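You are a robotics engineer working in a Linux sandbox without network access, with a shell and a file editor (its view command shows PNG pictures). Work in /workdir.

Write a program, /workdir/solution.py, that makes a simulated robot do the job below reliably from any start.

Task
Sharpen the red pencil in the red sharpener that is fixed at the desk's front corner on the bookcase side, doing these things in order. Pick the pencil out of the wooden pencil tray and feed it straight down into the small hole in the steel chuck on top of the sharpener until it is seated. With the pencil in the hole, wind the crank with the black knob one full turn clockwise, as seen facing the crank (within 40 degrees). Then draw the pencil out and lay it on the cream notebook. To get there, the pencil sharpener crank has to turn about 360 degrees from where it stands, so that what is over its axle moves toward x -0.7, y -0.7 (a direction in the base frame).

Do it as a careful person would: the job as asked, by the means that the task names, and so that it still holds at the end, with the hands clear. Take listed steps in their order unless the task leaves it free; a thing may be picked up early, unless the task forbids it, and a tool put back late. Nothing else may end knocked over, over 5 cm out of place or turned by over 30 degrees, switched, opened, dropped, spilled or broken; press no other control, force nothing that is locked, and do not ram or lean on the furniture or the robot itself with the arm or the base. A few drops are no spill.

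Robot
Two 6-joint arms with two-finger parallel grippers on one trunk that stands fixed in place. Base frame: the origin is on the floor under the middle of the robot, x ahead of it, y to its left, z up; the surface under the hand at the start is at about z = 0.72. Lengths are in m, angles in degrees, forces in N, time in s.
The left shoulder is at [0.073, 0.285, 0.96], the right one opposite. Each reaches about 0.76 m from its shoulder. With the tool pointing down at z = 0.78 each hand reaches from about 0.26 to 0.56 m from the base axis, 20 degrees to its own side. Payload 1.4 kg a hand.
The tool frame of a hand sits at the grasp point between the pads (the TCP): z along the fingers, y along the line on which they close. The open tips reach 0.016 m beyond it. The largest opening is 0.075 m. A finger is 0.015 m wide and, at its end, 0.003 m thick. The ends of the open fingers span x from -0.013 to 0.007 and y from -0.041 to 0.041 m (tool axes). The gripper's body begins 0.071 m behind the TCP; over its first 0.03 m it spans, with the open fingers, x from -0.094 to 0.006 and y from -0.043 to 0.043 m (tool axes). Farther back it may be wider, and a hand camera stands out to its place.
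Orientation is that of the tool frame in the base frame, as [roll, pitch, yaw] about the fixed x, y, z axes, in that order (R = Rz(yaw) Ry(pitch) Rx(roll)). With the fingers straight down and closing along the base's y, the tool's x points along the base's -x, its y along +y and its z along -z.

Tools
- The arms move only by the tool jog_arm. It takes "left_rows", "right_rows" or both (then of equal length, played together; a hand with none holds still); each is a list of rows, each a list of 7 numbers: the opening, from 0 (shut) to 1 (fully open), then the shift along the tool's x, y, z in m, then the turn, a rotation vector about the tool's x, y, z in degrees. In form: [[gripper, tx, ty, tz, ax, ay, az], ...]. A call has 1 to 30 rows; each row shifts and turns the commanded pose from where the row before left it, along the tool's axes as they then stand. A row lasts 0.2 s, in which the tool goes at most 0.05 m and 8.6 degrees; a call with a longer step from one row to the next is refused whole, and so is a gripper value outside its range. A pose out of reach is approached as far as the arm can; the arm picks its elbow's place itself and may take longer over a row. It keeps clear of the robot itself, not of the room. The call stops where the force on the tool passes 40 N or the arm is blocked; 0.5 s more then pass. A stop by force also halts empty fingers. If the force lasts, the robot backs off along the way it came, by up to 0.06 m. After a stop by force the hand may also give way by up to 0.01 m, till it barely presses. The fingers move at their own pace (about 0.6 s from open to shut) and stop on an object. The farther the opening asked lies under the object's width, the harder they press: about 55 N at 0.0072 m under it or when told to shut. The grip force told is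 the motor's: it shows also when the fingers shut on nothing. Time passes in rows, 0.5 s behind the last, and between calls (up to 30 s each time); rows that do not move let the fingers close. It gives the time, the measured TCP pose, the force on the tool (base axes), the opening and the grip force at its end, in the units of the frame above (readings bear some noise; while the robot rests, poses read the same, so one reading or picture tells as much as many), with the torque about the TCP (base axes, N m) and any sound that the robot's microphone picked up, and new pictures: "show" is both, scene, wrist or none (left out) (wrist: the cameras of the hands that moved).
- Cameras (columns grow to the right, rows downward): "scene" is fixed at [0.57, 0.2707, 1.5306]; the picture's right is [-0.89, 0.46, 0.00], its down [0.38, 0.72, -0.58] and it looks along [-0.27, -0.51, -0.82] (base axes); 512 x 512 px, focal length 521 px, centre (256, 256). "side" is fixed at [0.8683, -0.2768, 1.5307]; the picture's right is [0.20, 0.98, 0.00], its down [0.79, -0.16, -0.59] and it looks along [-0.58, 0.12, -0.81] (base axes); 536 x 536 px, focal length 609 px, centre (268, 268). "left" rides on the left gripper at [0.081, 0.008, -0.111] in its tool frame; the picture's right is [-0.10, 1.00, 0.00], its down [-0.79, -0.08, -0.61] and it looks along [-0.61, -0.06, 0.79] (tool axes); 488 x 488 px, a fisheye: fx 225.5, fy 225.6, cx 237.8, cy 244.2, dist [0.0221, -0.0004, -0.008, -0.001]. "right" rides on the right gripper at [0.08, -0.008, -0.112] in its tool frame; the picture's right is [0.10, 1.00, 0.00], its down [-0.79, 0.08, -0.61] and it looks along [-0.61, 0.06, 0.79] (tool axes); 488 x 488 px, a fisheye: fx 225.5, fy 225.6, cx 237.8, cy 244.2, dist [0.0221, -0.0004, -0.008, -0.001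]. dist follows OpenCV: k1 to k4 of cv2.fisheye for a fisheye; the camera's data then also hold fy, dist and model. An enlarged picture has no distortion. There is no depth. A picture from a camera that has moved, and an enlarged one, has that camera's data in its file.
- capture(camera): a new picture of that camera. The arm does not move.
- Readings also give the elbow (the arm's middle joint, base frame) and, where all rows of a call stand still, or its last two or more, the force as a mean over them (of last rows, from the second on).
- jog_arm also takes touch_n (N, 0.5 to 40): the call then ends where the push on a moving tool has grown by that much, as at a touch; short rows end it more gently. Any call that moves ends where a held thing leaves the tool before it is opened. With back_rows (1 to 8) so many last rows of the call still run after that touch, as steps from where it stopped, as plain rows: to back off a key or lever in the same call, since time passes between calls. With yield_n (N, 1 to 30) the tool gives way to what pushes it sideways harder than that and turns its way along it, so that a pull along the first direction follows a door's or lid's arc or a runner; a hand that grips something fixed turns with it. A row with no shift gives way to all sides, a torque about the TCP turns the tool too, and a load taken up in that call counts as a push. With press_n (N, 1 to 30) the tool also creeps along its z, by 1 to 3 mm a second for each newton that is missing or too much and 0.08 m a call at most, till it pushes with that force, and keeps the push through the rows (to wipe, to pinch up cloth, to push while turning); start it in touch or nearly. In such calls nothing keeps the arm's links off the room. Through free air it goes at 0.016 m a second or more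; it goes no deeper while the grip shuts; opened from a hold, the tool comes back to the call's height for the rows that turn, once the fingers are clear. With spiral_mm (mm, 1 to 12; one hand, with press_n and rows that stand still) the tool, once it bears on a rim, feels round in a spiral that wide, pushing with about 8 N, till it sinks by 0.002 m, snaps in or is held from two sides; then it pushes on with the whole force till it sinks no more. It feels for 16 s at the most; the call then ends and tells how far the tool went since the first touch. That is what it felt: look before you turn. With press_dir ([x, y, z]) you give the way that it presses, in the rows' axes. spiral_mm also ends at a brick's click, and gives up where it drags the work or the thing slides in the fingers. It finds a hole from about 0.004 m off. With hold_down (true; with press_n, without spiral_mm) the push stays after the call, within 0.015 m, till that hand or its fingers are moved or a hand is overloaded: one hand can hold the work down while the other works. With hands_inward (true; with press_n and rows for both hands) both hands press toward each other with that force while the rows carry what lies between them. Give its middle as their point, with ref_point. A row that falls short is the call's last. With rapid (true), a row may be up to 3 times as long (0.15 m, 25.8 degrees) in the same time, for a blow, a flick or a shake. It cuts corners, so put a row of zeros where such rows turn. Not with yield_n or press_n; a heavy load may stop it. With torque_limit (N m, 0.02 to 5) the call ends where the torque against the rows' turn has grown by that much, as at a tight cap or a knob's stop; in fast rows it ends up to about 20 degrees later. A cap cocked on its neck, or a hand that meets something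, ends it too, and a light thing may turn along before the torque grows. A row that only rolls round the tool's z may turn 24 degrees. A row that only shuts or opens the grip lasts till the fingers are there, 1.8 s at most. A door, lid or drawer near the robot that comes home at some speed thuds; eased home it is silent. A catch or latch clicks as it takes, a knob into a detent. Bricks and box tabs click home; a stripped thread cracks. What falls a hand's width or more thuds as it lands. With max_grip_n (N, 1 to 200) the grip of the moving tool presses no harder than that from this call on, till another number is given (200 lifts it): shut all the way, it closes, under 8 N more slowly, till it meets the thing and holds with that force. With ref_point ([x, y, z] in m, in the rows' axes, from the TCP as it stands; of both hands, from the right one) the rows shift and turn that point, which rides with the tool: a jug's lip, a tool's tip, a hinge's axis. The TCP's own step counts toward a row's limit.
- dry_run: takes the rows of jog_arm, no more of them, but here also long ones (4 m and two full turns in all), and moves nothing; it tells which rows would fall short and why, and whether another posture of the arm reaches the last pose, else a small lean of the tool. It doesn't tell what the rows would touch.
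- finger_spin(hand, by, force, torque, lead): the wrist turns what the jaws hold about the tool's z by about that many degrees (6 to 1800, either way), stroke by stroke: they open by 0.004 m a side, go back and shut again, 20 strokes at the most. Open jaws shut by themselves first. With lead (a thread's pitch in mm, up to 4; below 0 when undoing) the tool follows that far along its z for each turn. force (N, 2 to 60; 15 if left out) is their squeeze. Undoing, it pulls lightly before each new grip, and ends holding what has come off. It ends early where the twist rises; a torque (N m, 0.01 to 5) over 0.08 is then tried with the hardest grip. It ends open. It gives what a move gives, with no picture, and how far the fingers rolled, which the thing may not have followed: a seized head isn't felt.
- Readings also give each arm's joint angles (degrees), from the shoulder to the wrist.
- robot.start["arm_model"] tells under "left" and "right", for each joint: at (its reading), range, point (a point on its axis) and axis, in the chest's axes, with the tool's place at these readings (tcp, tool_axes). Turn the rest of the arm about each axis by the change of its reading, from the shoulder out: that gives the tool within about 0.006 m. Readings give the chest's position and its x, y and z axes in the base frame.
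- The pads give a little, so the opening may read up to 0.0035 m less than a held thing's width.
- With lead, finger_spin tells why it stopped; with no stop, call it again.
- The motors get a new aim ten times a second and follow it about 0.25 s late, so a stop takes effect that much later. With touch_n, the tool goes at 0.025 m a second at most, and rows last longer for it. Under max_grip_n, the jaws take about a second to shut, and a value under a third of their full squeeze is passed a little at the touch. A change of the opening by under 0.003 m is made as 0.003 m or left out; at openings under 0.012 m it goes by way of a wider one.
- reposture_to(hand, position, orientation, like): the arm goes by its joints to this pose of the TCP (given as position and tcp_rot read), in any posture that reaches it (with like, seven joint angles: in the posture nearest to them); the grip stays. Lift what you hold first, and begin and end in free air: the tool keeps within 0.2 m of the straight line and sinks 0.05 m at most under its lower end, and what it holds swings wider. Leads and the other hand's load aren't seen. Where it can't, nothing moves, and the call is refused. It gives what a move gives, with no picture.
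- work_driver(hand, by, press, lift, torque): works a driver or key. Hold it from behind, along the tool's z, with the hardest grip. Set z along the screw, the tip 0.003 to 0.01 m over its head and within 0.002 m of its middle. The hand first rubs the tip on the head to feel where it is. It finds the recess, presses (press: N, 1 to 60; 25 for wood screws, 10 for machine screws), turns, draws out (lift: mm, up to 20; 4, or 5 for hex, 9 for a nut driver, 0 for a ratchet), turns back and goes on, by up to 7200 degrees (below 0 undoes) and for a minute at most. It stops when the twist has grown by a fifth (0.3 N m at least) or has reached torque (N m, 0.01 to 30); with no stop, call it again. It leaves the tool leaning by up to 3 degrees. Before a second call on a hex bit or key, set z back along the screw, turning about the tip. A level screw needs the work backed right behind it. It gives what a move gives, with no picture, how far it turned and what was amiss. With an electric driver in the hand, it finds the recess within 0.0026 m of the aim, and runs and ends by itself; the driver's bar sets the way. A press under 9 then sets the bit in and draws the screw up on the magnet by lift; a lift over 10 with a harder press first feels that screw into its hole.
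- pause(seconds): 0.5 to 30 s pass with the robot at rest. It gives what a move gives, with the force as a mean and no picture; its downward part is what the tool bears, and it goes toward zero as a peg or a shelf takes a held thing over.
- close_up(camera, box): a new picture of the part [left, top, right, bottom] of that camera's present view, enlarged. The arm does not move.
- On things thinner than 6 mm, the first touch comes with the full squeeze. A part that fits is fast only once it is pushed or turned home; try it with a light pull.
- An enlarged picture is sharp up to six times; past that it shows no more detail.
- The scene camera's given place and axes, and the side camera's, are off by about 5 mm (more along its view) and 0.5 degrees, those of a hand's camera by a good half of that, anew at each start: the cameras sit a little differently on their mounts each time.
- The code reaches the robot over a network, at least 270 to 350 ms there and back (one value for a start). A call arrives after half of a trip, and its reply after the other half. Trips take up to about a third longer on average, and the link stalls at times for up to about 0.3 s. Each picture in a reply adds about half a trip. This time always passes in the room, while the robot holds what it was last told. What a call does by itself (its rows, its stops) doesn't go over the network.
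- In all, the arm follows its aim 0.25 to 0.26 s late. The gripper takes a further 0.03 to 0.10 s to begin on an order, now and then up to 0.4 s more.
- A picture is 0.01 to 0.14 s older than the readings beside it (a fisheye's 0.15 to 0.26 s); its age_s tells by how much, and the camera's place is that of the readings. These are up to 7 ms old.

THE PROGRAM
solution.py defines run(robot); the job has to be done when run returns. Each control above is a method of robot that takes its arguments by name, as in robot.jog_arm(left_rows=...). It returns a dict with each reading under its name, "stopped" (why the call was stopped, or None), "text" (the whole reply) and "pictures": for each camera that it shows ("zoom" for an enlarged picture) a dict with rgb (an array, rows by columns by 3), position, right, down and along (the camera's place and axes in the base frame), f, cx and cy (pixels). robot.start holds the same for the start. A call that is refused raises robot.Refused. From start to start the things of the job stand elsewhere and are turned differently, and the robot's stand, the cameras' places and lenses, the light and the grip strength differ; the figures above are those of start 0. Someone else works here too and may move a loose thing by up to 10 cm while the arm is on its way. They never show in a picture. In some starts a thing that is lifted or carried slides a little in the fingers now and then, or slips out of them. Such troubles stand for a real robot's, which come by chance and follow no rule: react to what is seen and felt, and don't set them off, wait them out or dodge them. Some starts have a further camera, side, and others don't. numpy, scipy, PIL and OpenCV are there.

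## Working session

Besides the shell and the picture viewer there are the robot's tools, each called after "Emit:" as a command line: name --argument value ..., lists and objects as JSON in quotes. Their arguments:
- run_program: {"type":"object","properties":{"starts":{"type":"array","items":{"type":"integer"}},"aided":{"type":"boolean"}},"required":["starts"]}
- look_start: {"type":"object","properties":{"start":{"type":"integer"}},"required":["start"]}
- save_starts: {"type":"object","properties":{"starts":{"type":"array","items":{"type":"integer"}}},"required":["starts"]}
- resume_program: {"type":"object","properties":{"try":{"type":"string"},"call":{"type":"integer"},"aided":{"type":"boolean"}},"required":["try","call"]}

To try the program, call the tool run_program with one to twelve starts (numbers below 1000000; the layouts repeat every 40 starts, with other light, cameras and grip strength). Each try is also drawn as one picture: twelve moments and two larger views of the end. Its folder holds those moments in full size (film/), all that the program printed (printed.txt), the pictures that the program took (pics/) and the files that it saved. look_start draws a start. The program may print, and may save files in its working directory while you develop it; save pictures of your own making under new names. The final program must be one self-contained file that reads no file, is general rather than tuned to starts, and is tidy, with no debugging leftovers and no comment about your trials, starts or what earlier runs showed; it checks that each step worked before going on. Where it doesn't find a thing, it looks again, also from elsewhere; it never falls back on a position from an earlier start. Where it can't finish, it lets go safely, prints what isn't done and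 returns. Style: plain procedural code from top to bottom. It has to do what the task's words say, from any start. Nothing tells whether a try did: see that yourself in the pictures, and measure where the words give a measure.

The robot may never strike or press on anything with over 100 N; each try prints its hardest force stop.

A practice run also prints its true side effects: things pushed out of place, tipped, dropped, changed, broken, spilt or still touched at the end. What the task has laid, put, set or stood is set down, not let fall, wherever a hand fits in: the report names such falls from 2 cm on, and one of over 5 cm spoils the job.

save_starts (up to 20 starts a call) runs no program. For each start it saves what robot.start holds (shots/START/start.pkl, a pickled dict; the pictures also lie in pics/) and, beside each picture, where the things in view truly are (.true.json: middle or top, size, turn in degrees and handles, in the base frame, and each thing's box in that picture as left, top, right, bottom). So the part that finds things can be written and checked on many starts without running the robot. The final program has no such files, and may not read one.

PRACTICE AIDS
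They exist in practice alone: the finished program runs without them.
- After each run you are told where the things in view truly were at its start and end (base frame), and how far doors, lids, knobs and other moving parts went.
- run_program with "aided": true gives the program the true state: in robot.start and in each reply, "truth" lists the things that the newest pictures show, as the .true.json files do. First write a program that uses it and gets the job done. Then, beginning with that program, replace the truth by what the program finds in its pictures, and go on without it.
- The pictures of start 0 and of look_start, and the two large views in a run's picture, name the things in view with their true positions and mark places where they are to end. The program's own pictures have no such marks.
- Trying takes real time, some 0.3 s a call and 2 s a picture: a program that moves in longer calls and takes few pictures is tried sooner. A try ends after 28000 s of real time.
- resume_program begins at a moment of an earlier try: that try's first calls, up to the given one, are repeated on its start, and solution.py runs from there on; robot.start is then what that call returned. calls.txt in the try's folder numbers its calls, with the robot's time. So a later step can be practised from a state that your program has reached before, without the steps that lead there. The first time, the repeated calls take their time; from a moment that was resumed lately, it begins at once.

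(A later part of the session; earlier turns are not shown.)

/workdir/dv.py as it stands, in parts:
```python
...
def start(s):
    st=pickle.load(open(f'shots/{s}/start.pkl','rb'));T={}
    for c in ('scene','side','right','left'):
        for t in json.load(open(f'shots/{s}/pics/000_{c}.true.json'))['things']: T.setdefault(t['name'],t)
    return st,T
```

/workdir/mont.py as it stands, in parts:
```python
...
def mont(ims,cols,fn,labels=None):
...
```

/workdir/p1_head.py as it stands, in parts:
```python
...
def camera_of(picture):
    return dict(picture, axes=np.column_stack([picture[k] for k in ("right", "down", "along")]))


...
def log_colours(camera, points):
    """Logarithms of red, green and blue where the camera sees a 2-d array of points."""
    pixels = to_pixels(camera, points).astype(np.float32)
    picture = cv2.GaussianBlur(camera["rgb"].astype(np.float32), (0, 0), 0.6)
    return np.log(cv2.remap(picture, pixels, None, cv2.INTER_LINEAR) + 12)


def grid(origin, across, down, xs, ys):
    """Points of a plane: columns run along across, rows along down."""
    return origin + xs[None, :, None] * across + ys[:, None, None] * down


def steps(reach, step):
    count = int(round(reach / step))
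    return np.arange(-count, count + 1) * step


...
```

```bash
cd /workdir && cat lib0.py lib1.py ehead.py e3.py e4.py kin.py dv.py t5.py show.py
```

```text
import numpy as np, pickle, cv2
from scipy.spatial.transform import Rotation as Ro
np.set_printoptions(precision=4,suppress=True,linewidth=150)
UP=np.array([0,0,1.]);U=np.array([-1,-1,0])/2**.5;N=np.array([-1,1,0])/2**.5
NOW={};GRIP={'left':1.,'right':1.};LOG=[]
def note(r,tag=''):
    NOW.update({k:v for k,v in r.items() if k!='pictures'}); LOG.append((tag,r)); return r
def pose(s): return np.array(NOW[s+'_position']),Ro.from_euler('xyz',NOW[s+'_tcp_rot'],degrees=True).as_matrix()
def truth(n):
    for t in NOW['truth']:
        if t['name']==n: return t
def rows_to(s,p,R,step=0.035,turn=7.):
    p0,R0=pose(s); rv=Ro.from_matrix(R0.T@R).as_rotvec()
    n=max(1,int(np.ceil(max(np.linalg.norm(p-p0)/step,np.degrees(np.linalg.norm(rv))/turn))))
    return [[GRIP[s],*((R0@Ro.from_rotvec(rv*i/n).as_matrix()).T@(p-p0)/n),*np.degrees(rv/n)] for i in range(n)]
def jog(robot,s,rows,**k):
    for i in range(0,len(rows),30):
        r=note(robot.jog_arm(**{s+'_rows':[[float(x) for x in w] for w in rows[i:i+30]]},**k))
        if r['stopped']: print('STOP',r['stopped']);break
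    return r
def go(robot,s,p,R,n=1,step=0.035,**k):
    for i in range(n):
        r=jog(robot,s,rows_to(s,p,R,step),**k)
        a,b=pose(s); print(s,'t',NOW['time'],'err mm',(a-p)*1000,'deg',np.degrees(Ro.from_matrix(b@R.T).as_rotvec()),'F',NOW[s+'_contact_force'],'q',NOW[s+'_joint angles'])
    return r
def rot(ax,d): return Ro.from_rotvec(np.array(ax)*np.radians(d)).as_matrix()
def frame(x,z): return np.array([x,np.cross(z,x),z]).T
def snap(robot,tag,cams=(),zooms=()):
    for c in cams: note(robot.capture(camera=c),tag+'_'+c)
    for c,b in zooms: note(robot.close_up(camera=c,box=[int(x) for x in b]),tag+'_z'+c)
def zoom_at(robot,tag,c,X,r):
    p=robot.start['pictures'][c] if c in robot.start['pictures'] else None
    if p is None: p=pickle.load(open('/workdir/shots/%d/start.pkl'%START,'rb'))['pictures'][c]
    d=np.array(X)-p['position']; z=d@p['along'];h=p['f']*r/z;W=p['rgb'].shape[0]
    u=np.clip([p['cx']+p['f']*(d@p['right'])/z,p['cy']+p['f']*(d@p['down'])/z],h,W-h)
    snap(robot,tag,zooms=[(c,[u[0]-h,u[1]-h,u[0]+h,u[1]+h])])
def save(): pickle.dump(LOG,open('log.pkl','wb'))
def axes(p): return np.array([p['right'],p['down'],p['along']]).T
def camrays(p,uv):
    uv=np.asarray(uv,float); x=(uv[...,0]-p['cx'])/p['f'];y=(uv[...,1]-p['cy'])/p.get('fy',p['f'])
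    if p.get('model')=='fisheye':
        rd=np.hypot(x,y)+1e-9;t=rd.copy();k=p['dist']
        for i in range(6): t=rd/(1+k[0]*t**2+k[1]*t**4+k[2]*t**6+k[3]*t**8)
        return np.stack([x/rd*np.sin(t),y/rd*np.sin(t),np.cos(t)],-1)
    d=np.stack([x,y,np.ones_like(x)],-1);return d/np.linalg.norm(d,axis=-1,keepdims=True)
def campix(p,c):
    if p.get('model')=='fisheye':
        r=np.hypot(c[...,0],c[...,1])+1e-9;t=np.arctan2(r,c[...,2]);k=p['dist'];s=t*(1+k[0]*t**2+k[1]*t**4+k[2]*t**6+k[3]*t**8)/r
    else: s=1/c[...,2]
    return np.stack([p['cx']+p['f']*c[...,0]*s,p['cy']+p.get('fy',p['f'])*c[...,1]*s],-1)
def proj(p,X): return campix(p,(X-p['position'])@axes(p))
def manhattan(p,yaw=-135):
    g=cv2.cvtColor(p['rgb'],cv2.COLOR_RGB2GRAY)
    g=(255*(g/255.)**0.7).astype(np.uint8)
    L=cv2.createLineSegmentDetector().detect(g)[0][:,0].reshape(-1,2,2)
    ln=np.linalg.norm(L[:,0]-L[:,1],axis=1); m=L.mean(1)
    ok=(ln>12)&(np.hypot(m[:,0]-p['cx'],m[:,1]-p['cy'])<245)&~((m[:,1]>200+0.0*abs(m[:,0]-240))&(abs(m[:,0]-240)<np.minimum(135,65+(m[:,1]-200)*0.8)))
    L=L[ok];ln=ln[ok]
    r=camrays(p,L)@axes(p).T;n=np.cross(r[:,0],r[:,1]);n/=np.linalg.norm(n,axis=1,keepdims=True)
    A=np.array([U,N,UP]).T;R=np.eye(3)
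    for s in (5,4,3,2,1.5,1,1,.7,.7,.7):
        nn=n@R.T;d=nn@A;k=abs(d).argmin(1);e=d[np.arange(len(d)),k]
        w=ln/(1+(e/np.radians(s))**2)**2
        J=np.cross(nn,A.T[k]);H=(J*w[:,None]).T@J
        R=Ro.from_rotvec(-np.linalg.solve(H+np.eye(3),(J*w[:,None]).T@e)).as_matrix()@R
    return R,np.linalg.eigvalsh(H),(abs(e)<0.02).mean()
def run(robot):
    note(robot.start)
    try: main(robot)
    finally: save()
def err(robot,s,tag):
    r=note(robot.capture(camera=s),tag+'_'+s); E=manhattan(r['pictures'][s])[0]; print(tag,'orient err',np.degrees(Ro.from_matrix(E).as_rotvec())); return E,r['pictures'][s]
def pitched(az,p):
    h=np.array([np.cos(np.radians(az)),np.sin(np.radians(az)),0]);p=np.radians(p)
    return frame(h*np.sin(p)-UP*np.cos(p),-h*np.cos(p)-UP*np.sin(p))
def look(robot,s,X,tag,h=40):
    E,p=err(robot,s,tag)
    u=np.clip(proj(p,X),h,488-h);snap(robot,tag,zooms=[(s,[u[0]-h,u[1]-h,u[0]+h,u[1]+h])]);return E
def view(robot,s,H,az,el,tag,d=0.29):
    R=pitched(az,el+10);h=np.array([np.cos(np.radians(az)),np.sin(np.radians(az)),0])
    c=H+d*(h*np.cos(np.radians(el))+UP*np.sin(np.radians(el)))
    go(robot,s,c-R@[0.081,0.0,-0.111],R)
    return look(robot,s,H+[0,0,0.015],tag)
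def pen(robot):
    t=truth('pencil');print('   pencil',t,'w',NOW['right_gripper_width'],NOW['right_finger_force'],NOW['left_gripper_width'],NOW['left_finger_force']);return t
def grip(robot,s,g,**k):
    GRIP[s]=g;jog(robot,s,[[g,0,0,0,0,0,0]],**k);print('grip',s,NOW[s+'_gripper_width'],NOW[s+'_finger_force'],NOW[s+'_contact_force'])
def run(robot):
    note(robot.start)
    try: main(robot)
    finally: save()
def err(robot,s,tag):
    r=note(robot.capture(camera=s),tag+'_'+s); E=manhattan(r['pictures'][s])[0]; print(tag,'orient err',np.degrees(Ro.from_matrix(E).as_rotvec())); return E,r['pictures'][s]
def pitched(az,p):
    h=np.array([np.cos(np.radians(az)),np.sin(np.radians(az)),0]);p=np.radians(p)
    return frame(h*np.sin(p)-UP*np.cos(p),-h*np.cos(p)-UP*np.sin(p))
def look(robot,s,X,tag,h=40):
    E,p=err(robot,s,tag)
    u=np.clip(proj(p,X),h,488-h);snap(robot,tag,zooms=[(s,[u[0]-h,u[1]-h,u[0]+h,u[1]+h])]);return E
def view(robot,s,H,az,el,tag,d=0.29):
    R=pitched(az,el+10);h=np.array([np.cos(np.radians(az)),np.sin(np.radians(az)),0])
    c=H+d*(h*np.cos(np.radians(el))+UP*np.sin(np.radians(el)))
    go(robot,s,c-R@[0.081,0.0,-0.111],R)
    return look(robot,s,H+[0,0,0.015],tag)
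def pen(robot):
    t=truth('pencil');print('   pencil',t,'w',NOW['right_gripper_width'],NOW['right_finger_force'],NOW['left_gripper_width'],NOW['left_finger_force']);return t
def grip(robot,s,g,**k):
    GRIP[s]=g;jog(robot,s,[[g,0,0,0,0,0,0]],**k);print('grip',s,NOW[s+'_gripper_width'],NOW[s+'_finger_force'],NOW[s+'_contact_force'])
def main(robot):
    P=np.array(truth('pencil')['centre']);H=np.array(truth('sharpener hole')['top'])+[0,0,0.04]
    K=np.array(truth('pencil sharpener crank')['handles'][0]);B=np.array(truth('stamp book')['centre'])
    a=25;G=P+U*0.03
    R=frame(U,-UP)@rot([0,1,0],-a);TIP=np.array([0.005,0,0.016])
    GRIP['right']=0.23
    go(robot,'right',np.r_[0.40,-0.33,1.0],frame(U,-UP))
    go(robot,'right',G-R@TIP+[0,0,0.04],R)
    E,p=err(robot,'right','hover');R=E.T@R
    go(robot,'right',G-R@TIP+[0,0,0.012],R,2)
    snap(robot,'lo',zooms=[('right',[190,160,290,260])])
    r=jog(robot,'right',[[GRIP['right'],*(R.T@[0,0,-0.003]),0,0,0]]*12,touch_n=6);print((pose('right')[0]+R@TIP-G)*1000,NOW['right_contact_force'],NOW['time'])
    grip(robot,'right',0)
    p,R=pose('right');go(robot,'right',p+[0,0,0.03],R,step=0.01)
    G=np.array([0.42,-0.14,0.90]);R=E.T@frame(U,-UP)@rot([0,1,0],-a)
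    go(robot,'right',G-R@TIP,R,2)
    snap(robot,'up',['right'],zooms=[('right',[190,160,290,260])]);pen(robot)
    RL=frame(U,-N*np.cos(np.radians(25))-UP*np.sin(np.radians(25)))@rot([0,1,0],30)
    GL=G-U*0.07;GRIP['left']=0.6
    go(robot,'left',GL-RL[:,2]*0.09,RL)
    EL,p=err(robot,'left','pre');RL=EL.T@RL
    go(robot,'left',GL,RL,2)
    snap(robot,'ho',['left','right'],zooms=[('left',[140,100,340,300])]);zoom_at(robot,'ho','scene',G,0.15);pen(robot)
    grip(robot,'left',0);pen(robot);grip(robot,'right',0.4)
    p,R=pose('right');go(robot,'right',p-R[:,2]*0.07,R)
    snap(robot,'got',['left']);pen(robot)
    RI=pitched(135,30)
    go(robot,'left',H+[0,0,0.1185+0.05],RI)
    EL,p=err(robot,'left','ins');RI=EL.T@RI
    go(robot,'left',H+[0,0,0.1185+0.02],RI)
    ER=view(robot,'right',H,240,38,'R0')
    for i in range(4):
        t=pen(robot);c=np.array(t['centre']);p,R=pose('left')
        d=H-c;d[2]=H[2]+0.008-t['foot_top_z'][0]
        go(robot,'left',p+d,RI);snap(robot,'',['right'])
    look(robot,'left',H+[0,0,0.015],'L1',60);look(robot,'right',H+[0,0,0.015],'R1');pen(robot)
    r=jog(robot,'left',[[0,*(RI.T@[0,0,-0.004]),0,0,0]]*20,touch_n=8);print(pose('left')[0],NOW['left_contact_force'],NOW['time'])
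    snap(robot,'seat',['right']);pen(robot)
    grip(robot,'left',0.5);snap(robot,'free',['right','left']);pen(robot)
    p,R=pose('left');go(robot,'left',p+N*0.1,R)
    RK=EL.T@pitched(135,30)
    go(robot,'left',K+N*0.07+[0,0,0.02],RK)
    EL=look(robot,'left',K,'knob',60);RK=EL.T@pitched(135,30)
    go(robot,'left',K+N*0.007,RK,2)
    snap(robot,'knob2',['left']);zoom_at(robot,'knob','scene',K,0.08)
    grip(robot,'left',0,max_grip_n=25)
    R=pose('left')[1]
    for k in range(8):
        an=np.radians(np.linspace(45*k,45*k+45,6));pts=0.035*(np.outer(np.cos(an),U)-np.outer(np.sin(an),UP))
        jog(robot,'left',[[0,*(R.T@EL.T@d),0,0,0] for d in np.diff(pts,axis=0)]);snap(robot,'',['left'])
        d=pose('left')[0]-K+U*0.035
        print(k,truth('pencil sharpener crank')['now'],np.array([d@U,d@N,d[2]])*1000,NOW['left_contact_force'],NOW['left_torque'],NOW['left_gripper_width'],NOW['left_finger_force'])
    grip(robot,'left',0.6,max_grip_n=200)
    p,R=pose('left');go(robot,'left',p+N*0.08,R);snap(robot,'after',['left']);pen(robot)
def main(robot):
    GRIP['left']=0.53;GRIP['right']=0.4
    snap(robot,'',['left'])
    C=np.array(truth('sharpener hole')['top'])+[0,0,-0.016]+N*0.086
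    EL,p=err(robot,'left','e')
    def at(th,t): return C+0.035*(U*np.cos(np.radians(th))-UP*np.sin(np.radians(th))),EL.T@pitched(135,25)@rot([0,0,1],t-90)
    for half in (0,1):
        th0=truth('pencil sharpener crank')['now']
        p,R=pose('left');go(robot,'left',p-R[:,2]*0.05,R)
        X,R=at(th0,0);go(robot,'left',X-R[:,2]*0.05,R)
        go(robot,'left',X,R,2);snap(robot,'pre',['left'])
        grip(robot,'left',0,max_grip_n=10)
        for k in range(6):
            rows=[]
            for t in np.arange(30*k,30*k+30,6):
                (a,Ra),(b,Rb)=at(th0+t,t),at(th0+t+6,t+6);rows.append([0,*(Ra.T@(b-a)),0,0,6])
            jog(robot,'left',rows);snap(robot,'c',['left'])
            d=pose('left')[0]-C;e=Ro.from_matrix(at(0,30*k+30)[1].T@pose('left')[1]).as_rotvec()
            print(k,th0+30*k+30,truth('pencil sharpener crank')['now'],round(np.degrees(np.arctan2(-d[2],d@U))%360),round(np.hypot(d[2],d@U)*1000),round(d@N*1000),np.degrees(e).round(),NOW['left_contact_force'],NOW['left_torque'],NOW['left_gripper_width'],NOW['left_finger_force'])
        grip(robot,'left',0.53,max_grip_n=200)
    p,R=pose('left');go(robot,'left',p-R[:,2]*0.05,R);snap(robot,'after',['left']);pen(robot)
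import numpy as np,pickle
from scipy.spatial.transform import Rotation as Ro
from scipy.optimize import least_squares
S=pickle.load(open('shots/0/start.pkl','rb'))
def fk(side,q,st=S,pts=False):
    m=st['arm_model'][side]; R=np.eye(3);t=np.zeros(3);P=[]
    for i in range(7):
        P.append(R@np.array(m['point'][i])+t+[0,0,0.96])
        if i==2: continue
        r=Ro.from_rotvec(np.array(m['axis'][i])*np.radians(q[i]-m['at'][i])).as_matrix();p=np.array(m['point'][i])
        t=t+R@(p-r@p);R=R@r
    out=R@np.array(m['tcp'])+t+[0,0,0.9602],R@np.array(m['tool_axes']).T
    return out+(P,) if pts else out
def ik(side,p,R,q0=None):
    m=S['arm_model'][side];rg=np.array(m['range']);idx=[0,1,3,4,5,6]
    q0=np.array(m['at'] if q0 is None else q0,float)
    def full(x):
        q=np.zeros(7);q[idx]=x;return q
    def res(x):
        a,b=fk(side,full(x));return np.r_[(a-p)*1000,Ro.from_matrix(b@R.T).as_rotvec()*200]
    r=least_squares(res,np.clip(q0[idx],rg[idx,0]+.1,rg[idx,1]-.1),bounds=(rg[idx,0],rg[idx,1]))
    return full(r.x),np.linalg.norm(r.fun)
if __name__=='__main__':
    for s in (1,5,12):
        st=pickle.load(open(f'shots/{s}/start.pkl','rb'))
        print(fk('right',st['right_joint angles'])[0],st['right_position'])
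    U=np.array([-1,-1,0])/2**.5;N=np.array([-1,1,0])/2**.5;Z=np.array([0,0,1.])
    for P in ([0.524,-0.388],[0.58,-0.3],[0.647,-0.266],[0.632,-0.319],[0.603,-0.36]):
      for a,b in ((0,0),(10,0),(15,0),(20,0),(25,0),(30,0),(35,0),(40,0),(10,10),(15,10),(20,10),(25,10),(30,10),(15,15),(20,15),(25,15),(20,20)):
        R0=np.array([U,np.cross(-Z,U),-Z]).T
        R=R0@Ro.from_euler('x',b*np.sign(R0[:,1]@N),degrees=True).as_matrix()@Ro.from_euler('y',-a,degrees=True).as_matrix()
        q,e=ik('right',np.r_[P,0.728]-R[:,2]*0.012,R)
        if e<1: print(P,a,b,np.round(q),round(e,1),np.round(R[:,2],2))
import pickle,json,glob,numpy as np,cv2,time
np.set_printoptions(precision=2,suppress=True,linewidth=170)
exec(open('p1_head.py').read()+open('p2_find.py').read())
def start(s):
    st=pickle.load(open(f'shots/{s}/start.pkl','rb'));T={}
    for c in ('scene','side','right','left'):
        for t in json.load(open(f'shots/{s}/pics/000_{c}.true.json'))['things']: T.setdefault(t['name'],t)
    return st,T
from dv import *
O=np.array([0.5,-0.15,LYING_Z])
for s in range(30):
    st,T=start(s);o=f'{s:2d}'
    for c in ('scene','side'):
        cam=camera_of(st['pictures'][c]);t0=time.time()
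        a,p=find_red_block(cam,O,0.45);H=np.array(T['sharpener hole']['top'])+[0,0,.04]
        a2,p2=find_hole(cam,p,0.04)
        b,q,d=find_book(cam,O,0.4)
        e,r,d2=find_red_bar(cam,O,ALONG,FRONT,0.4,range(0,180,2),0.14)
        n=lambda x:np.linalg.norm(flat(x))*1000
        o+=f' | red {a:.2f} {n(p-H):3.0f} hole {a2:5.2f} {n(p2-H):3.0f} book {b:.2f} {n(q-T["stamp book"]["centre"]):3.0f} pen {e:.2f} {n(r-T["pencil"]["centre"]):3.0f} {time.time()-t0:.1f}s'
    print(o)
import pickle,sys,glob,mont
d=sorted(glob.glob('runs/*'))[-1] if len(sys.argv)<2 or sys.argv[1]=='-' else glob.glob('runs/'+sys.argv[1]+'*')[0]
L=pickle.load(open(d+'/log.pkl','rb'))
ims=[(f'{i} {t}',p['rgb']) for i,(t,r) in enumerate(L) if t for p in r['pictures'].values()]
if len(sys.argv)>2: ims=[x for x in ims if any(k in x[0] for k in sys.argv[2:])]
print(d,len(ims))
mont.mont([b for a,b in ims[:12]],4,'v/a.png',[a for a,b in ims])
if len(ims)>12: mont.mont([b for a,b in ims[12:24]],4,'v/b.png',[a for a,b in ims[12:]])
```

View /workdir/start0/pics/000_scene.png

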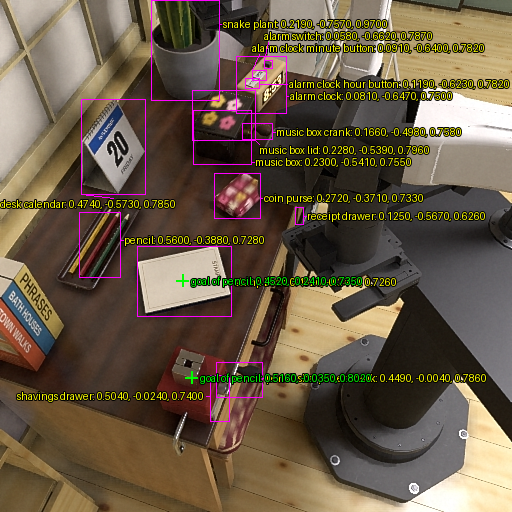

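```bash
cd /workdir && python3 show.py 006 && cat runs/006_start6/printed.txt | cut -c1-220 | head -70; cat mont.py
```

```text
runs/006_start6 37
right t 2.2 err mm [-2.  -0.4  0.5] deg [ 0.2817 -0.425  -0.3004] F [-7.6, -0.2, -4.1] q [0.0, 21.8, 0.0, 73.8, 84.0, 89.8, -44.7]
right t 4.8 err mm [-0.8097  0.6903  1.386 ] deg [-0.825   0.3028  0.6335] F [1.2, -0.8, 0.5] q [-1.1, 48.9, 0.0, 80.0, 33.7, 72.8, -44.2]
hover orient err [-1.8993  1.5113  1.7216]
right t 6.4 err mm [5.082  0.9846 2.6946] deg [ 0.2533 -0.8505 -0.0335] F [5.2, 0.3, -0.2] q [-2.2, 50.7, 0.0, 84.4, 24.2, 70.4, -41.8]
right t 7.4 err mm [-1.918   0.5846 -2.1054] deg [ 0.1552  0.29   -0.2628] F [1.7, 0.2, 0.5] q [-2.2, 50.7, 0.0, 85.3, 24.4, 70.6, -41.7]
STOP stopped in row 8 (right hand): the force on the tool changed by as much as was asked; the commanded pose now lies on the row's line, as far along as the tool got
[-0.618   1.0846  0.0946] [0.1, 0.1, -0.3] 10.3
grip right 0.0065 50.8 [0.1, -0.7, 0.0]
right t 13.3 err mm [ -5.2   0.4 -10.6] deg [-0.0215  1.0704 -0.0343] F [-0.1, -0.2, -2.9] q [-2.1, 49.3, 0.0, 85.4, 26.5, 70.5, -41.7]
right t 15.9 err mm [4.2688 0.1714 4.7946] deg [-0.2085 -0.8754  0.0819] F [7.7, 1.9, 0.1] q [21.6, 13.4, 0.0, 104.6, 35.8, 80.4, -19.6]
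right t 16.9 err mm [-0.9312 -1.3286 -0.2054] deg [-0.1737  0.1205  0.1535] F [4.3, 2.5, 0.2] q [21.5, 13.2, 0.0, 105.7, 35.7, 80.0, -19.6]
   pencil {'name': 'pencil', 'centre': [0.441, -0.126, 0.898], 'size': [0.007, 0.008, 0.157], 'yaw': -55.0, 'tilt': 91, 'foot_top_z': [0.894, 0.903]} w 0.0065 50.6 0.075 0.0
left t 21.0 err mm [ 1.2325 -0.6671  4.8602] deg [ 0.3724 -0.8253  0.1988] F [-0.8, -0.5, 1.8] q [20.1, 32.4, 0.0, 107.7, -14.1, 38.9, 72.8]
pre orient err [ 0.0463 -1.4465 -0.4311]
left t 23.1 err mm [-4.4975  2.6025 -1.5   ] deg [-0.579   0.5599 -0.6051] F [-6.8, 4.4, 2.2] q [28.3, 46.1, 0.0, 96.1, -20.9, 44.3, 81.9]
left t 24.2 err mm [ 2.1025 -0.6975  2.    ] deg [-0.4297 -0.235   0.1157] F [-6.1, 2.7, 1.1] q [28.4, 46.5, 0.0, 94.4, -20.2, 45.2, 81.9]
   pencil {'name': 'pencil', 'centre': [0.441, -0.126, 0.898], 'size': [0.007, 0.008, 0.157], 'yaw': -55.0, 'tilt': 91, 'foot_top_z': [0.894, 0.903]} w 0.0065 51.0 0.045 0.2
grip left 0.007 50.8 [-1.8, 2.5, 1.4]
   pencil {'name': 'pencil', 'centre': [0.441, -0.126, 0.899], 'size': [0.007, 0.008, 0.157], 'yaw': -49.0, 'tilt': 90, 'foot_top_z': [0.895, 0.903]} w 0.0065 51.3 0.007 50.8
grip right 0.0306 0.0 [3.1, 1.1, 0.1]
right t 30.5 err mm [-1.6493  0.7896 -3.6583] deg [-0.005   0.2677 -0.4089] F [-3.7, 0.2, -3.9] q [19.8, 4.8, 0.0, 102.0, 48.2, 79.5, -20.5]
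   pencil {'name': 'pencil', 'centre': [0.441, -0.126, 0.899], 'size': [0.007, 0.008, 0.157], 'yaw': -51.0, 'tilt': 90, 'foot_top_z': [0.894, 0.903]} w 0.0306 0.0 0.007 51.1
left t 34.8 err mm [  0.   -3.8 -10. ] deg [0.3009 1.9333 0.11  ] F [-2.3, 0.2, -1.7] q [26.1, 19.0, 0.0, 94.9, 9.2, 73.5, -9.1]
ins orient err [ 0.0913 -1.0217 -0.5538]
left t 36.4 err mm [-0.3 -0.8  2.3] deg [ 0.0448 -0.2766  0.0957] F [3.2, -1.9, 1.8] q [26.0, 18.8, 0.0, 100.0, 3.1, 74.0, -9.1]
right t 38.3 err mm [-2.2726 -3.8461  6.3477] deg [ 0.0494 -0.1144 -0.167 ] F [-6.8, -2.7, -2.5] q [26.3, 20.6, 0.0, 82.4, 40.0, 68.3, -26.2]
R0 orient err [-2.9637  0.1938  0.84  ]
   pencil {'name': 'pencil', 'centre': [0.516, 0.029, 0.939], 'size': [0.007, 0.008, 0.157], 'yaw': 18.0, 'tilt': 1, 'foot_top_z': [0.861, 1.018]} w 0.0306 0.0 0.007 51.0
left t 40.6 err mm [0.2 0.3 1.6] deg [-0.024  -0.3492  0.0959] F [-1.9, 0.0, -0.3] q [25.1, 18.9, 0.0, 102.2, 0.9, 73.2, -9.6]
   pencil {'name': 'pencil', 'centre': [0.517, 0.035, 0.93], 'size': [0.007, 0.008, 0.157], 'yaw': 18.0, 'tilt': 1, 'foot_top_z': [0.852, 1.009]} w 0.0306 0.0 0.007 50.5
left t 42.2 err mm [ 0.7 -0.2  1.7] deg [ 0.008  -0.2417  0.1097] F [0.5, -0.4, -0.4] q [25.1, 18.9, 0.0, 102.2, 0.9, 73.2, -9.5]
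   pencil {'name': 'pencil', 'centre': [0.517, 0.035, 0.93], 'size': [0.007, 0.008, 0.157], 'yaw': 18.0, 'tilt': 1, 'foot_top_z': [0.851, 1.008]} w 0.0306 0.2 0.007 50.9
left t 43.8 err mm [ 0.3  0.1 -0. ] deg [ 0.0766 -0.169   0.1095] F [2.8, -1.4, 1.0] q [25.2, 18.8, 0.0, 102.4, 0.8, 73.3, -9.5]
   pencil {'name': 'pencil', 'centre': [0.516, 0.036, 0.929], 'size': [0.007, 0.008, 0.157], 'yaw': 18.0, 'tilt': 1, 'foot_top_z': [0.85, 1.007]} w 0.0306 0.0 0.007 51.2
left t 45.3 err mm [-0.2  0.9 -0. ] deg [-0.0297 -0.2068 -0.2764] F [0.3, -0.5, -0.4] q [25.1, 18.9, 0.0, 102.4, 0.8, 72.9, -9.7]
L1 orient err [ 0.1336 -0.9787 -0.5066]
R1 orient err [-2.9508  0.1996  0.8135]
   pencil {'name': 'pencil', 'centre': [0.516, 0.035, 0.929], 'size': [0.007, 0.008, 0.157], 'yaw': 18.0, 'tilt': 1, 'foot_top_z': [0.85, 1.007]} w 0.0306 0.1 0.007 51.8
STOP stopped in row 17 (left hand): the force on the tool changed by as much as was asked; the commanded pose now lies on the row's line, as far along as the tool got
[0.5161 0.0398 0.9237] [-1.6, 1.0, -0.8] 52.2
   pencil {'name': 'pencil', 'centre': [0.518, 0.035, 0.881], 'size': [0.007, 0.008, 0.157], 'yaw': 18.0, 'tilt': 0, 'foot_top_z': [0.802, 0.959]} w 0.0306 0.2 0.007 51.5
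grip left 0.038 0.0 [-0.9, -0.4, -0.9]
   pencil {'name': 'pencil', 'centre': [0.518, 0.035, 0.881], 'size': [0.007, 0.008, 0.157], 'yaw': 18.0, 'tilt': 0, 'foot_top_z': [0.802, 0.959]} w 0.0306 0.1 0.038 0.0
left t 57.0 err mm [ 0.9107 -0.8107 -0.4   ] deg [0.5728 0.9723 0.1681] F [4.8, -2.3, 0.1] q [19.0, 5.5, 0.0, 130.9, -12.9, 67.8, -13.0]
left t 58.7 err mm [0.4975 1.8025 4.    ] deg [-0.0949 -0.4213 -0.5039] F [1.4, 0.0, 3.9] q [21.5, 19.6, 0.0, 154.3, -51.4, 69.6, -11.9]
knob orient err [ 0.1515 -1.2752 -0.0572]
left t 61.1 err mm [-1.3503  1.3503 -0.7   ] deg [-0.1241 -0.0347  0.232 ] F [-2.3, 1.7, 0.2] q [26.2, 32.5, 0.0, 140.3, -50.6, 73.6, -8.8]
left t 62.2 err mm [ 0.7497 -0.1497  0.6   ] deg [-0.2235 -0.2155  0.2179] F [-2.4, 1.4, 1.9] q [26.3, 32.5, 0.0, 139.7, -50.3, 73.7, -8.7]
grip left 0.0237 25.6 [-1.0, 0.5, 1.4]
0 24.6 [ 28.9189   7.0711 -19.9   ] [-7.3, 1.2, 5.8] [0.04, -0.31, 0.33] 0.0238 25.7
1 43.4 [ 20.5043   6.5761 -33.2   ] [-8.3, -1.1, 4.7] [0.09, -0.39, 0.46] 0.0241 27.1
2 43.8 [ 18.8073   6.1518 -33.8   ] [-5.7, -10.0, 0.4] [0.15, -0.33, 0.52] 0.0248 27.3
3 37.7 [ 20.4336   6.6468 -28.6   ] [3.8, -18.6, -11.5] [0.2, -0.02, 0.42] 0.025 28.0
4 -4.5 [26.3733  7.4953  3.8   ] [1.7, -12.5, -10.8] [-0.14, 0.12, 0.14] 0.0252 25.3
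5 -26.2 [24.6762  8.3439 21.6   ] [3.7, -6.1, -4.3] [0.0, 0.18, 0.18] 0.0244 21.2
6 -24.6 [29.2017  8.7681 20.6   ] [0.9, 1.2, 1.3] [0.03, 0.15, -0.02] 0.0237 23.3
7 -4.3 [34.1515  8.4853  5.    ] [-6.2, 5.5, 8.8] [0.12, -0.18, 0.04] 0.0237 22.7
grip left 0.0447 0.1 [-1.0, 1.0, -0.4]
left t 87.3 err mm [-1.2315 -3.5685 -9.8   ] deg [0.821  1.4203 0.6011] F [2.0, -2.3, -4.0] q [20.8, 26.3, 0.0, 157.0, -58.9, 69.3, -11.9]
   pencil {'name': 'pencil', 'centre': [0.518, 0.035, 0.881], 'size': [0.007, 0.008, 0.157], 'yaw': 18.0, 'tilt': 0, 'foot_top_z': [0.802, 0.959]} w 0.0306 0.1 0.0447 0.0
import pickle,sys,numpy as np
from PIL import Image,ImageDraw
def mont(ims,cols,fn,labels=None):
    w=max(i.shape[1] for i in ims);h=max(i.shape[0] for i in ims)
    rows=(len(ims)+cols-1)//cols
    M=Image.new('RGB',(w*cols,h*rows))
    d=ImageDraw.Draw(M)
    for k,i in enumerate(ims):
        M.paste(Image.fromarray(i),((k%cols)*w,(k//cols)*h))
        if labels: d.text(((k%cols)*w+4,(k//cols)*h+4),str(labels[k]),fill=(255,255,0))
    M.save(fn)
if __name__=='__main__':
    cam=sys.argv[1]; ss=[int(x) for x in sys.argv[3:]]
    mont([pickle.load(open(f'shots/{s}/start.pkl','rb'))['pictures'][cam]['rgb'] for s in ss],4,sys.argv[2],ss)
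```

View /workdir/v/a.png

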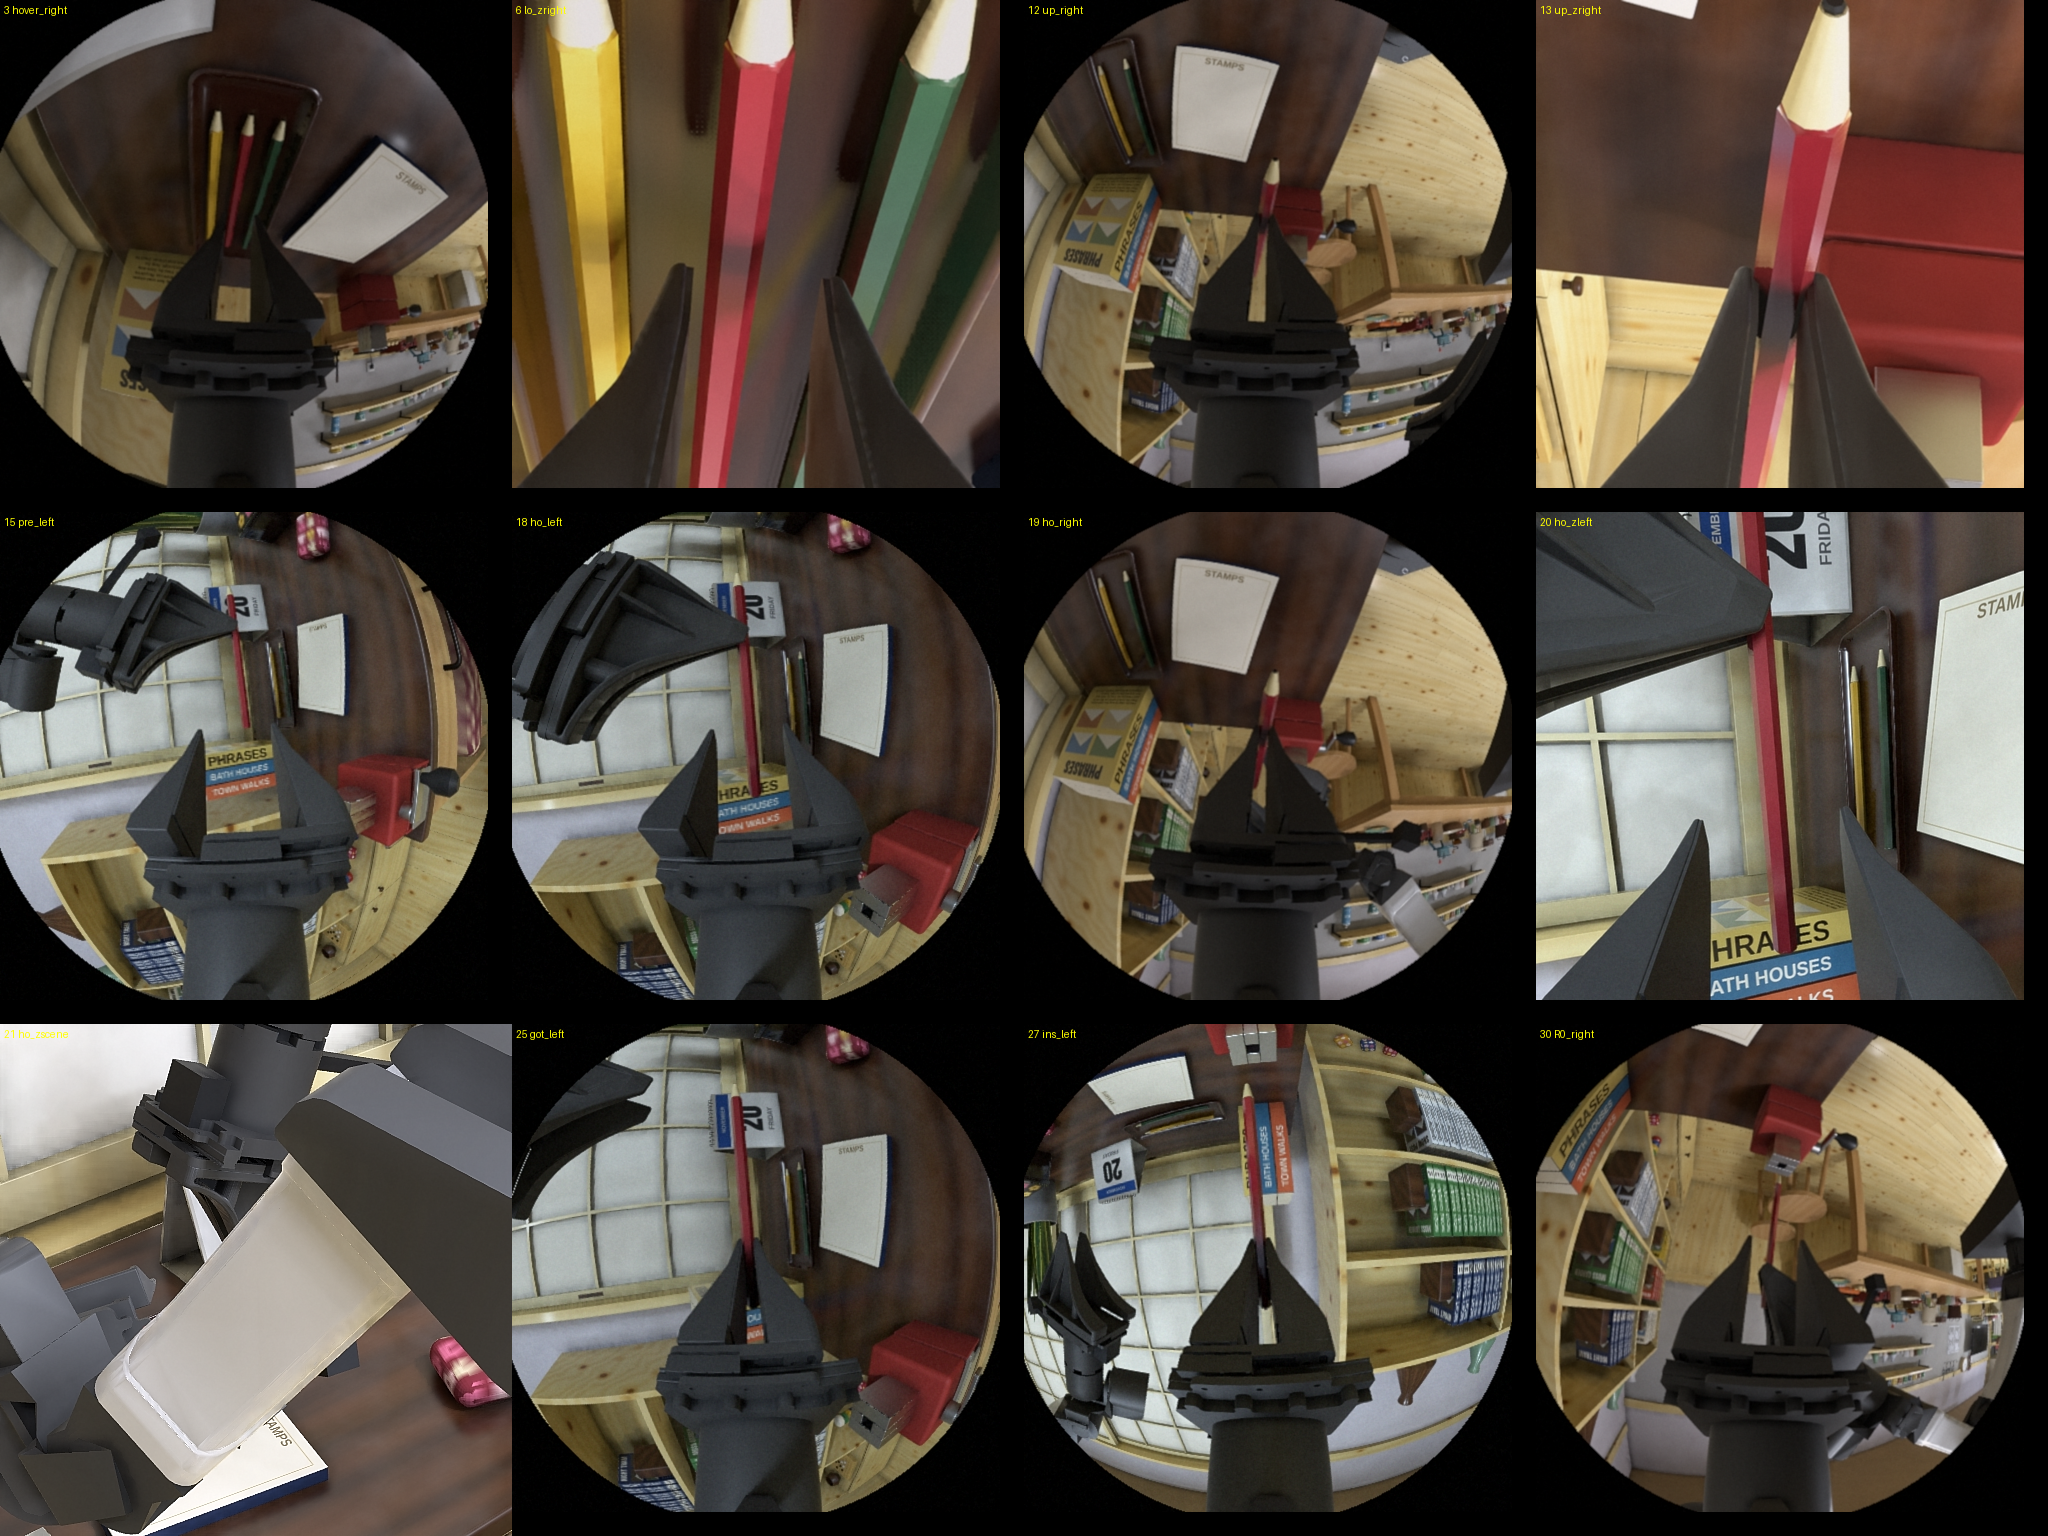

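View /workdir/v/b.png

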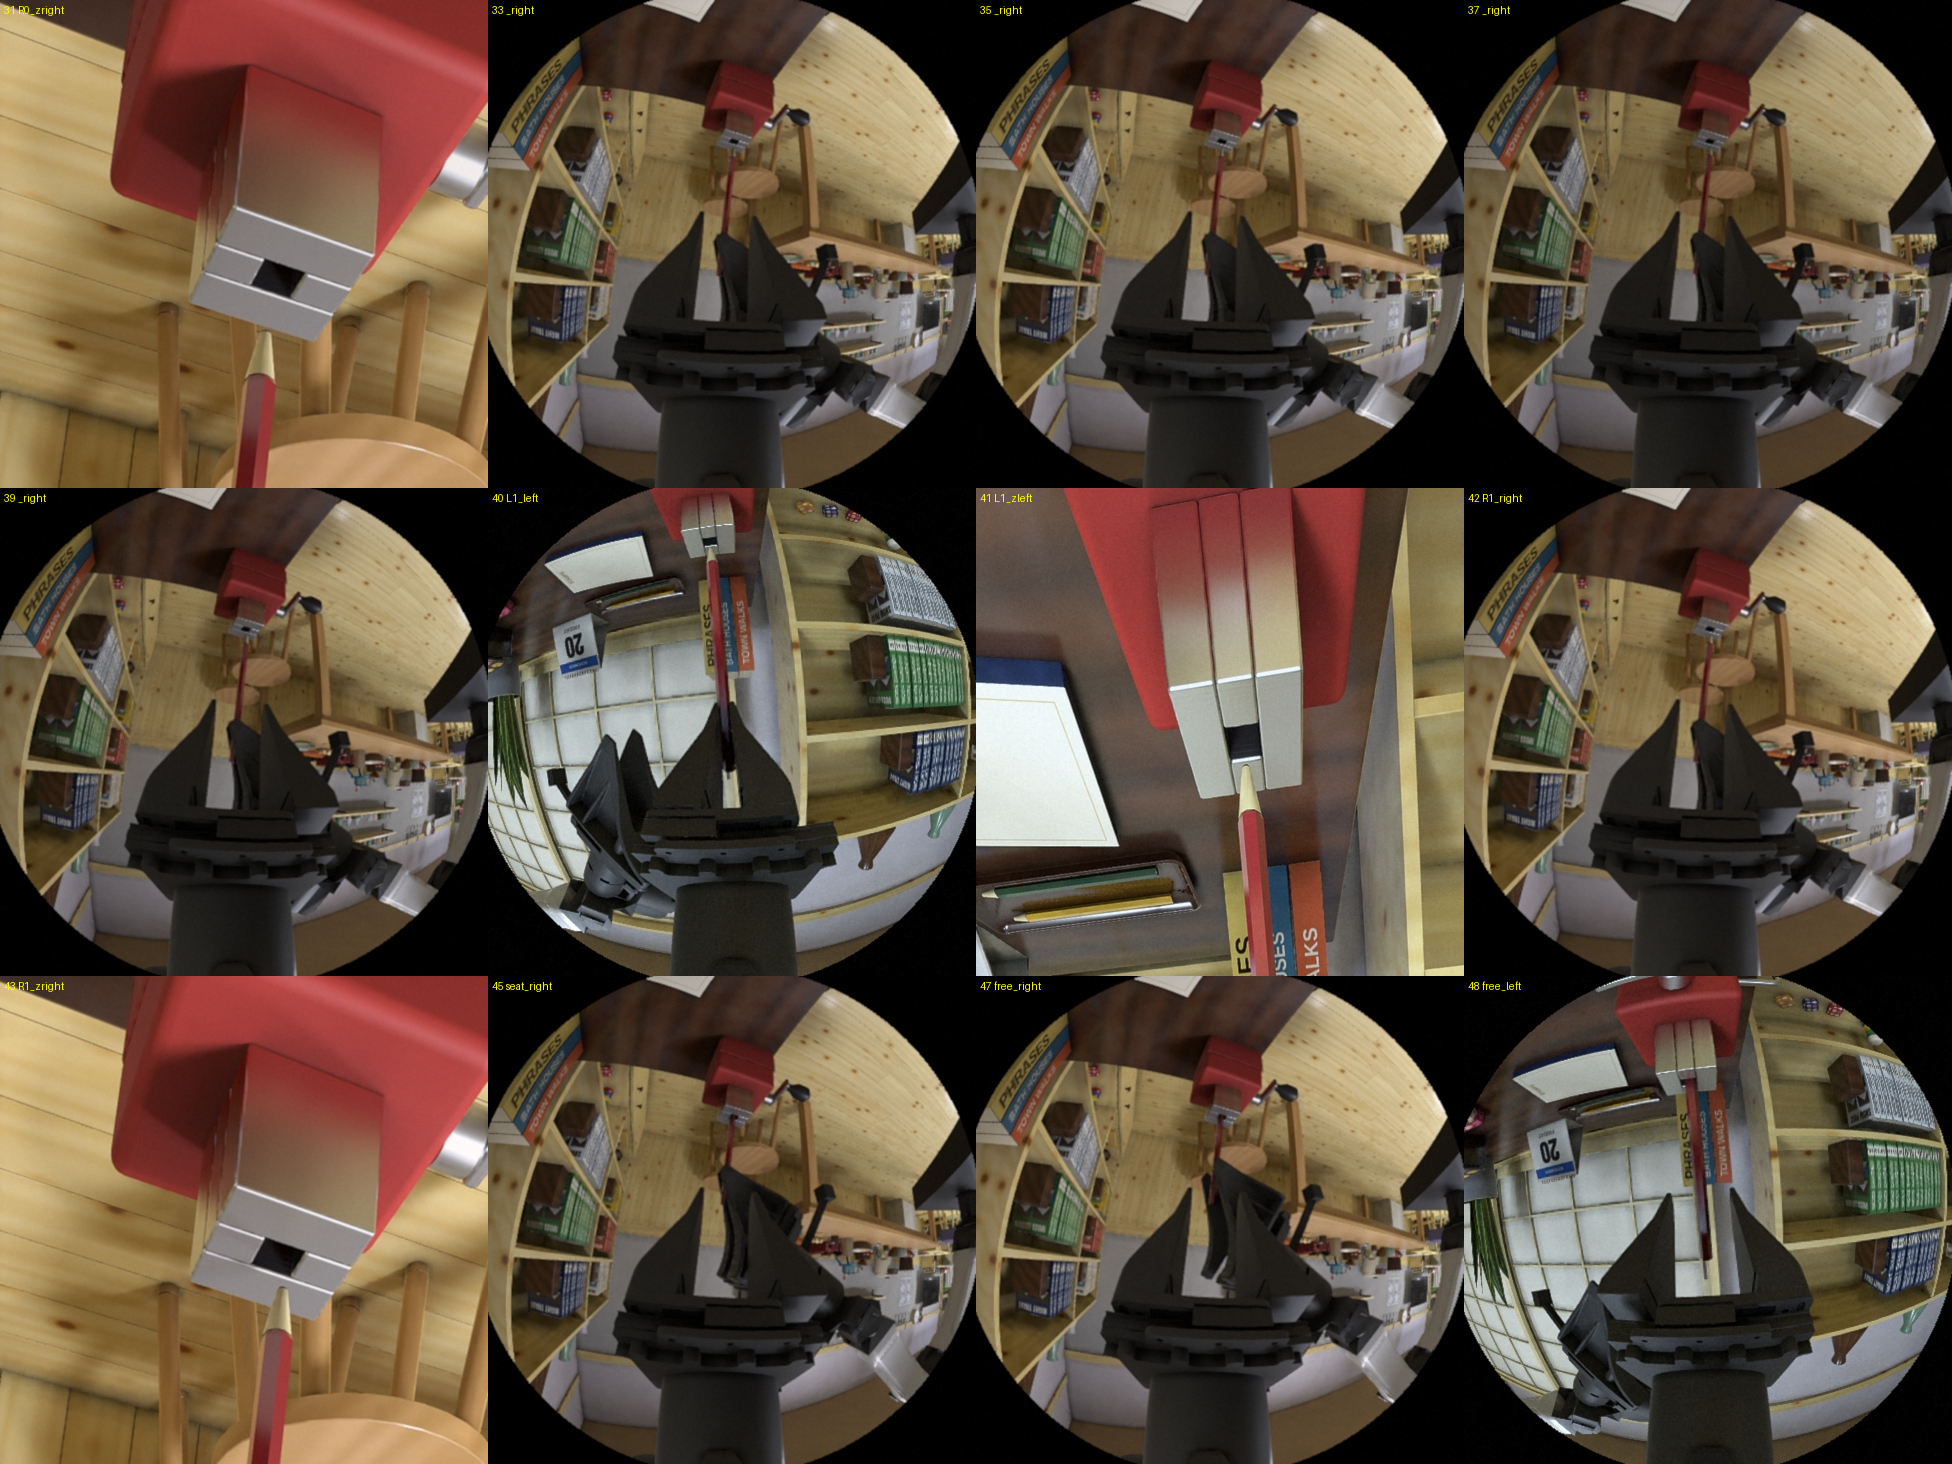

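```bash
cd /workdir && python3 - <<'E'
import pickle,mont
ims=[]
for d,keys in (('006',('knob','after')),('007',('e_','pre','after'))):
    import glob
    L=pickle.load(open(glob.glob('runs/'+d+'*')[0]+'/log.pkl','rb'))
    ims+=[(f'{d} {i} {t}',p['rgb']) for i,(t,r) in enumerate(L) if any(t.startswith(k) for k in keys) for p in r['pictures'].values()]
mont.mont([b for a,b in ims[:12]],4,'v/a.png',[a for a,b in ims])
E
cat > t6.py <<'E'
from dv import *
import mont
ims=[];lab=[]
for s in range(30):
    st,T=start(s)
    for side in ('right',):
        cam=camera_of(st['pictures'][side]);p=np.array(st[side+'_position']);R=Rotation.from_euler('xyz',st[side+'_tcp_rot'],degrees=True).as_matrix()
        G=grid(p+R@[0.007,0,0.0],R[:,1],-R[:,2],steps(0.07,0.00035),steps(0.04,0.00035))
        im=np.exp(log_colours(cam,G))-12;im=(255*(np.clip(im,0,255)/255)**0.5).astype(np.uint8)
        for y in (-0.0375,0.0375): cv2.circle(im,(int(200+y/0.00035),int(114-0.016/0.00035)),2,(0,255,0),-1)
        ims.append(im);lab.append(s)
mont.mont(ims,5,'v/b.png',lab)
print(st['arm_model'])
E
python3 t6.py
```

```text
{'left': {'at': [44.92, 18.7, 0.0, 79.84, 81.34, 90.37, 44.68], 'range': [[-148.0, 173.0], [-88.0, 118.0], [0.0, 0.0], [2.0, 175.0], [-88.0, 88.0], [2.0, 178.0], [-118.0, 118.0]], 'point': [[0.06, 0.3, -0.0409], [0.0741, 0.2859, 0.0], [0.0741, 0.2859, 0.0], [0.1341, 0.2261, 0.2501], [0.312, 0.0487, 0.273], [0.34, 0.0207, 0.1991], [0.3123, 0.0487, 0.1637]], 'axis': [[0.0, 0.0, -1.0], [0.7061, 0.7081, 0.0], [0.0, 0.0, 0.0], [0.7061, 0.7081, 0.0], [0.7061, 0.7081, 0.0], [0.7081, -0.7061, 0.0021], [-0.006, -0.0031, 1.0]], 'slides': [False, False, False, False, False, False, False], 'tcp': [0.2691, 0.0493, 0.0324], 'tool_axes': [[-1.0, 0.0043, -0.006], [0.0042, 1.0, 0.0031], [0.006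, 0.0031, -1.0]]}, 'right': {'at': [-41.0, 3.75, 0.0, 90.06, 85.52, 90.66, -40.88], 'range': [[-148.0, 173.0], [-88.0, 118.0], [0.0, 0.0], [2.0, 175.0], [-88.0, 88.0], [2.0, 178.0], [-118.0, 118.0]], 'point': [[0.06, -0.3, -0.0409], [0.0751, -0.3131, 0.0], [0.0751, -0.3131, 0.0], [0.0881, -0.3244, 0.2634], [0.2756, -0.4874, 0.3071], [0.3061, -0.5139, 0.2335], [0.2763, -0.4886, 0.1978]], 'axis': [[0.0, 0.0, 1.0], [0.6561, 0.7547, 0.0], [0.0, 0.0, 0.0], [0.6561, 0.7547, 0.0], [0.6561, 0.7547, 0.0], [-0.7546, 0.6561, -0.0119], [0.0013, -0.0165, -0.9999]], 'slides': [False, False, False, False, False, False, False], 'tcp': [0.2325, -0.4907, 0.0667], 'tool_axes': [[-1.0, 0.0022, -0.0014], [0.0022, 0.9999, -0.0165], [0.0013, -0.0165, -0.9999]]}}
```

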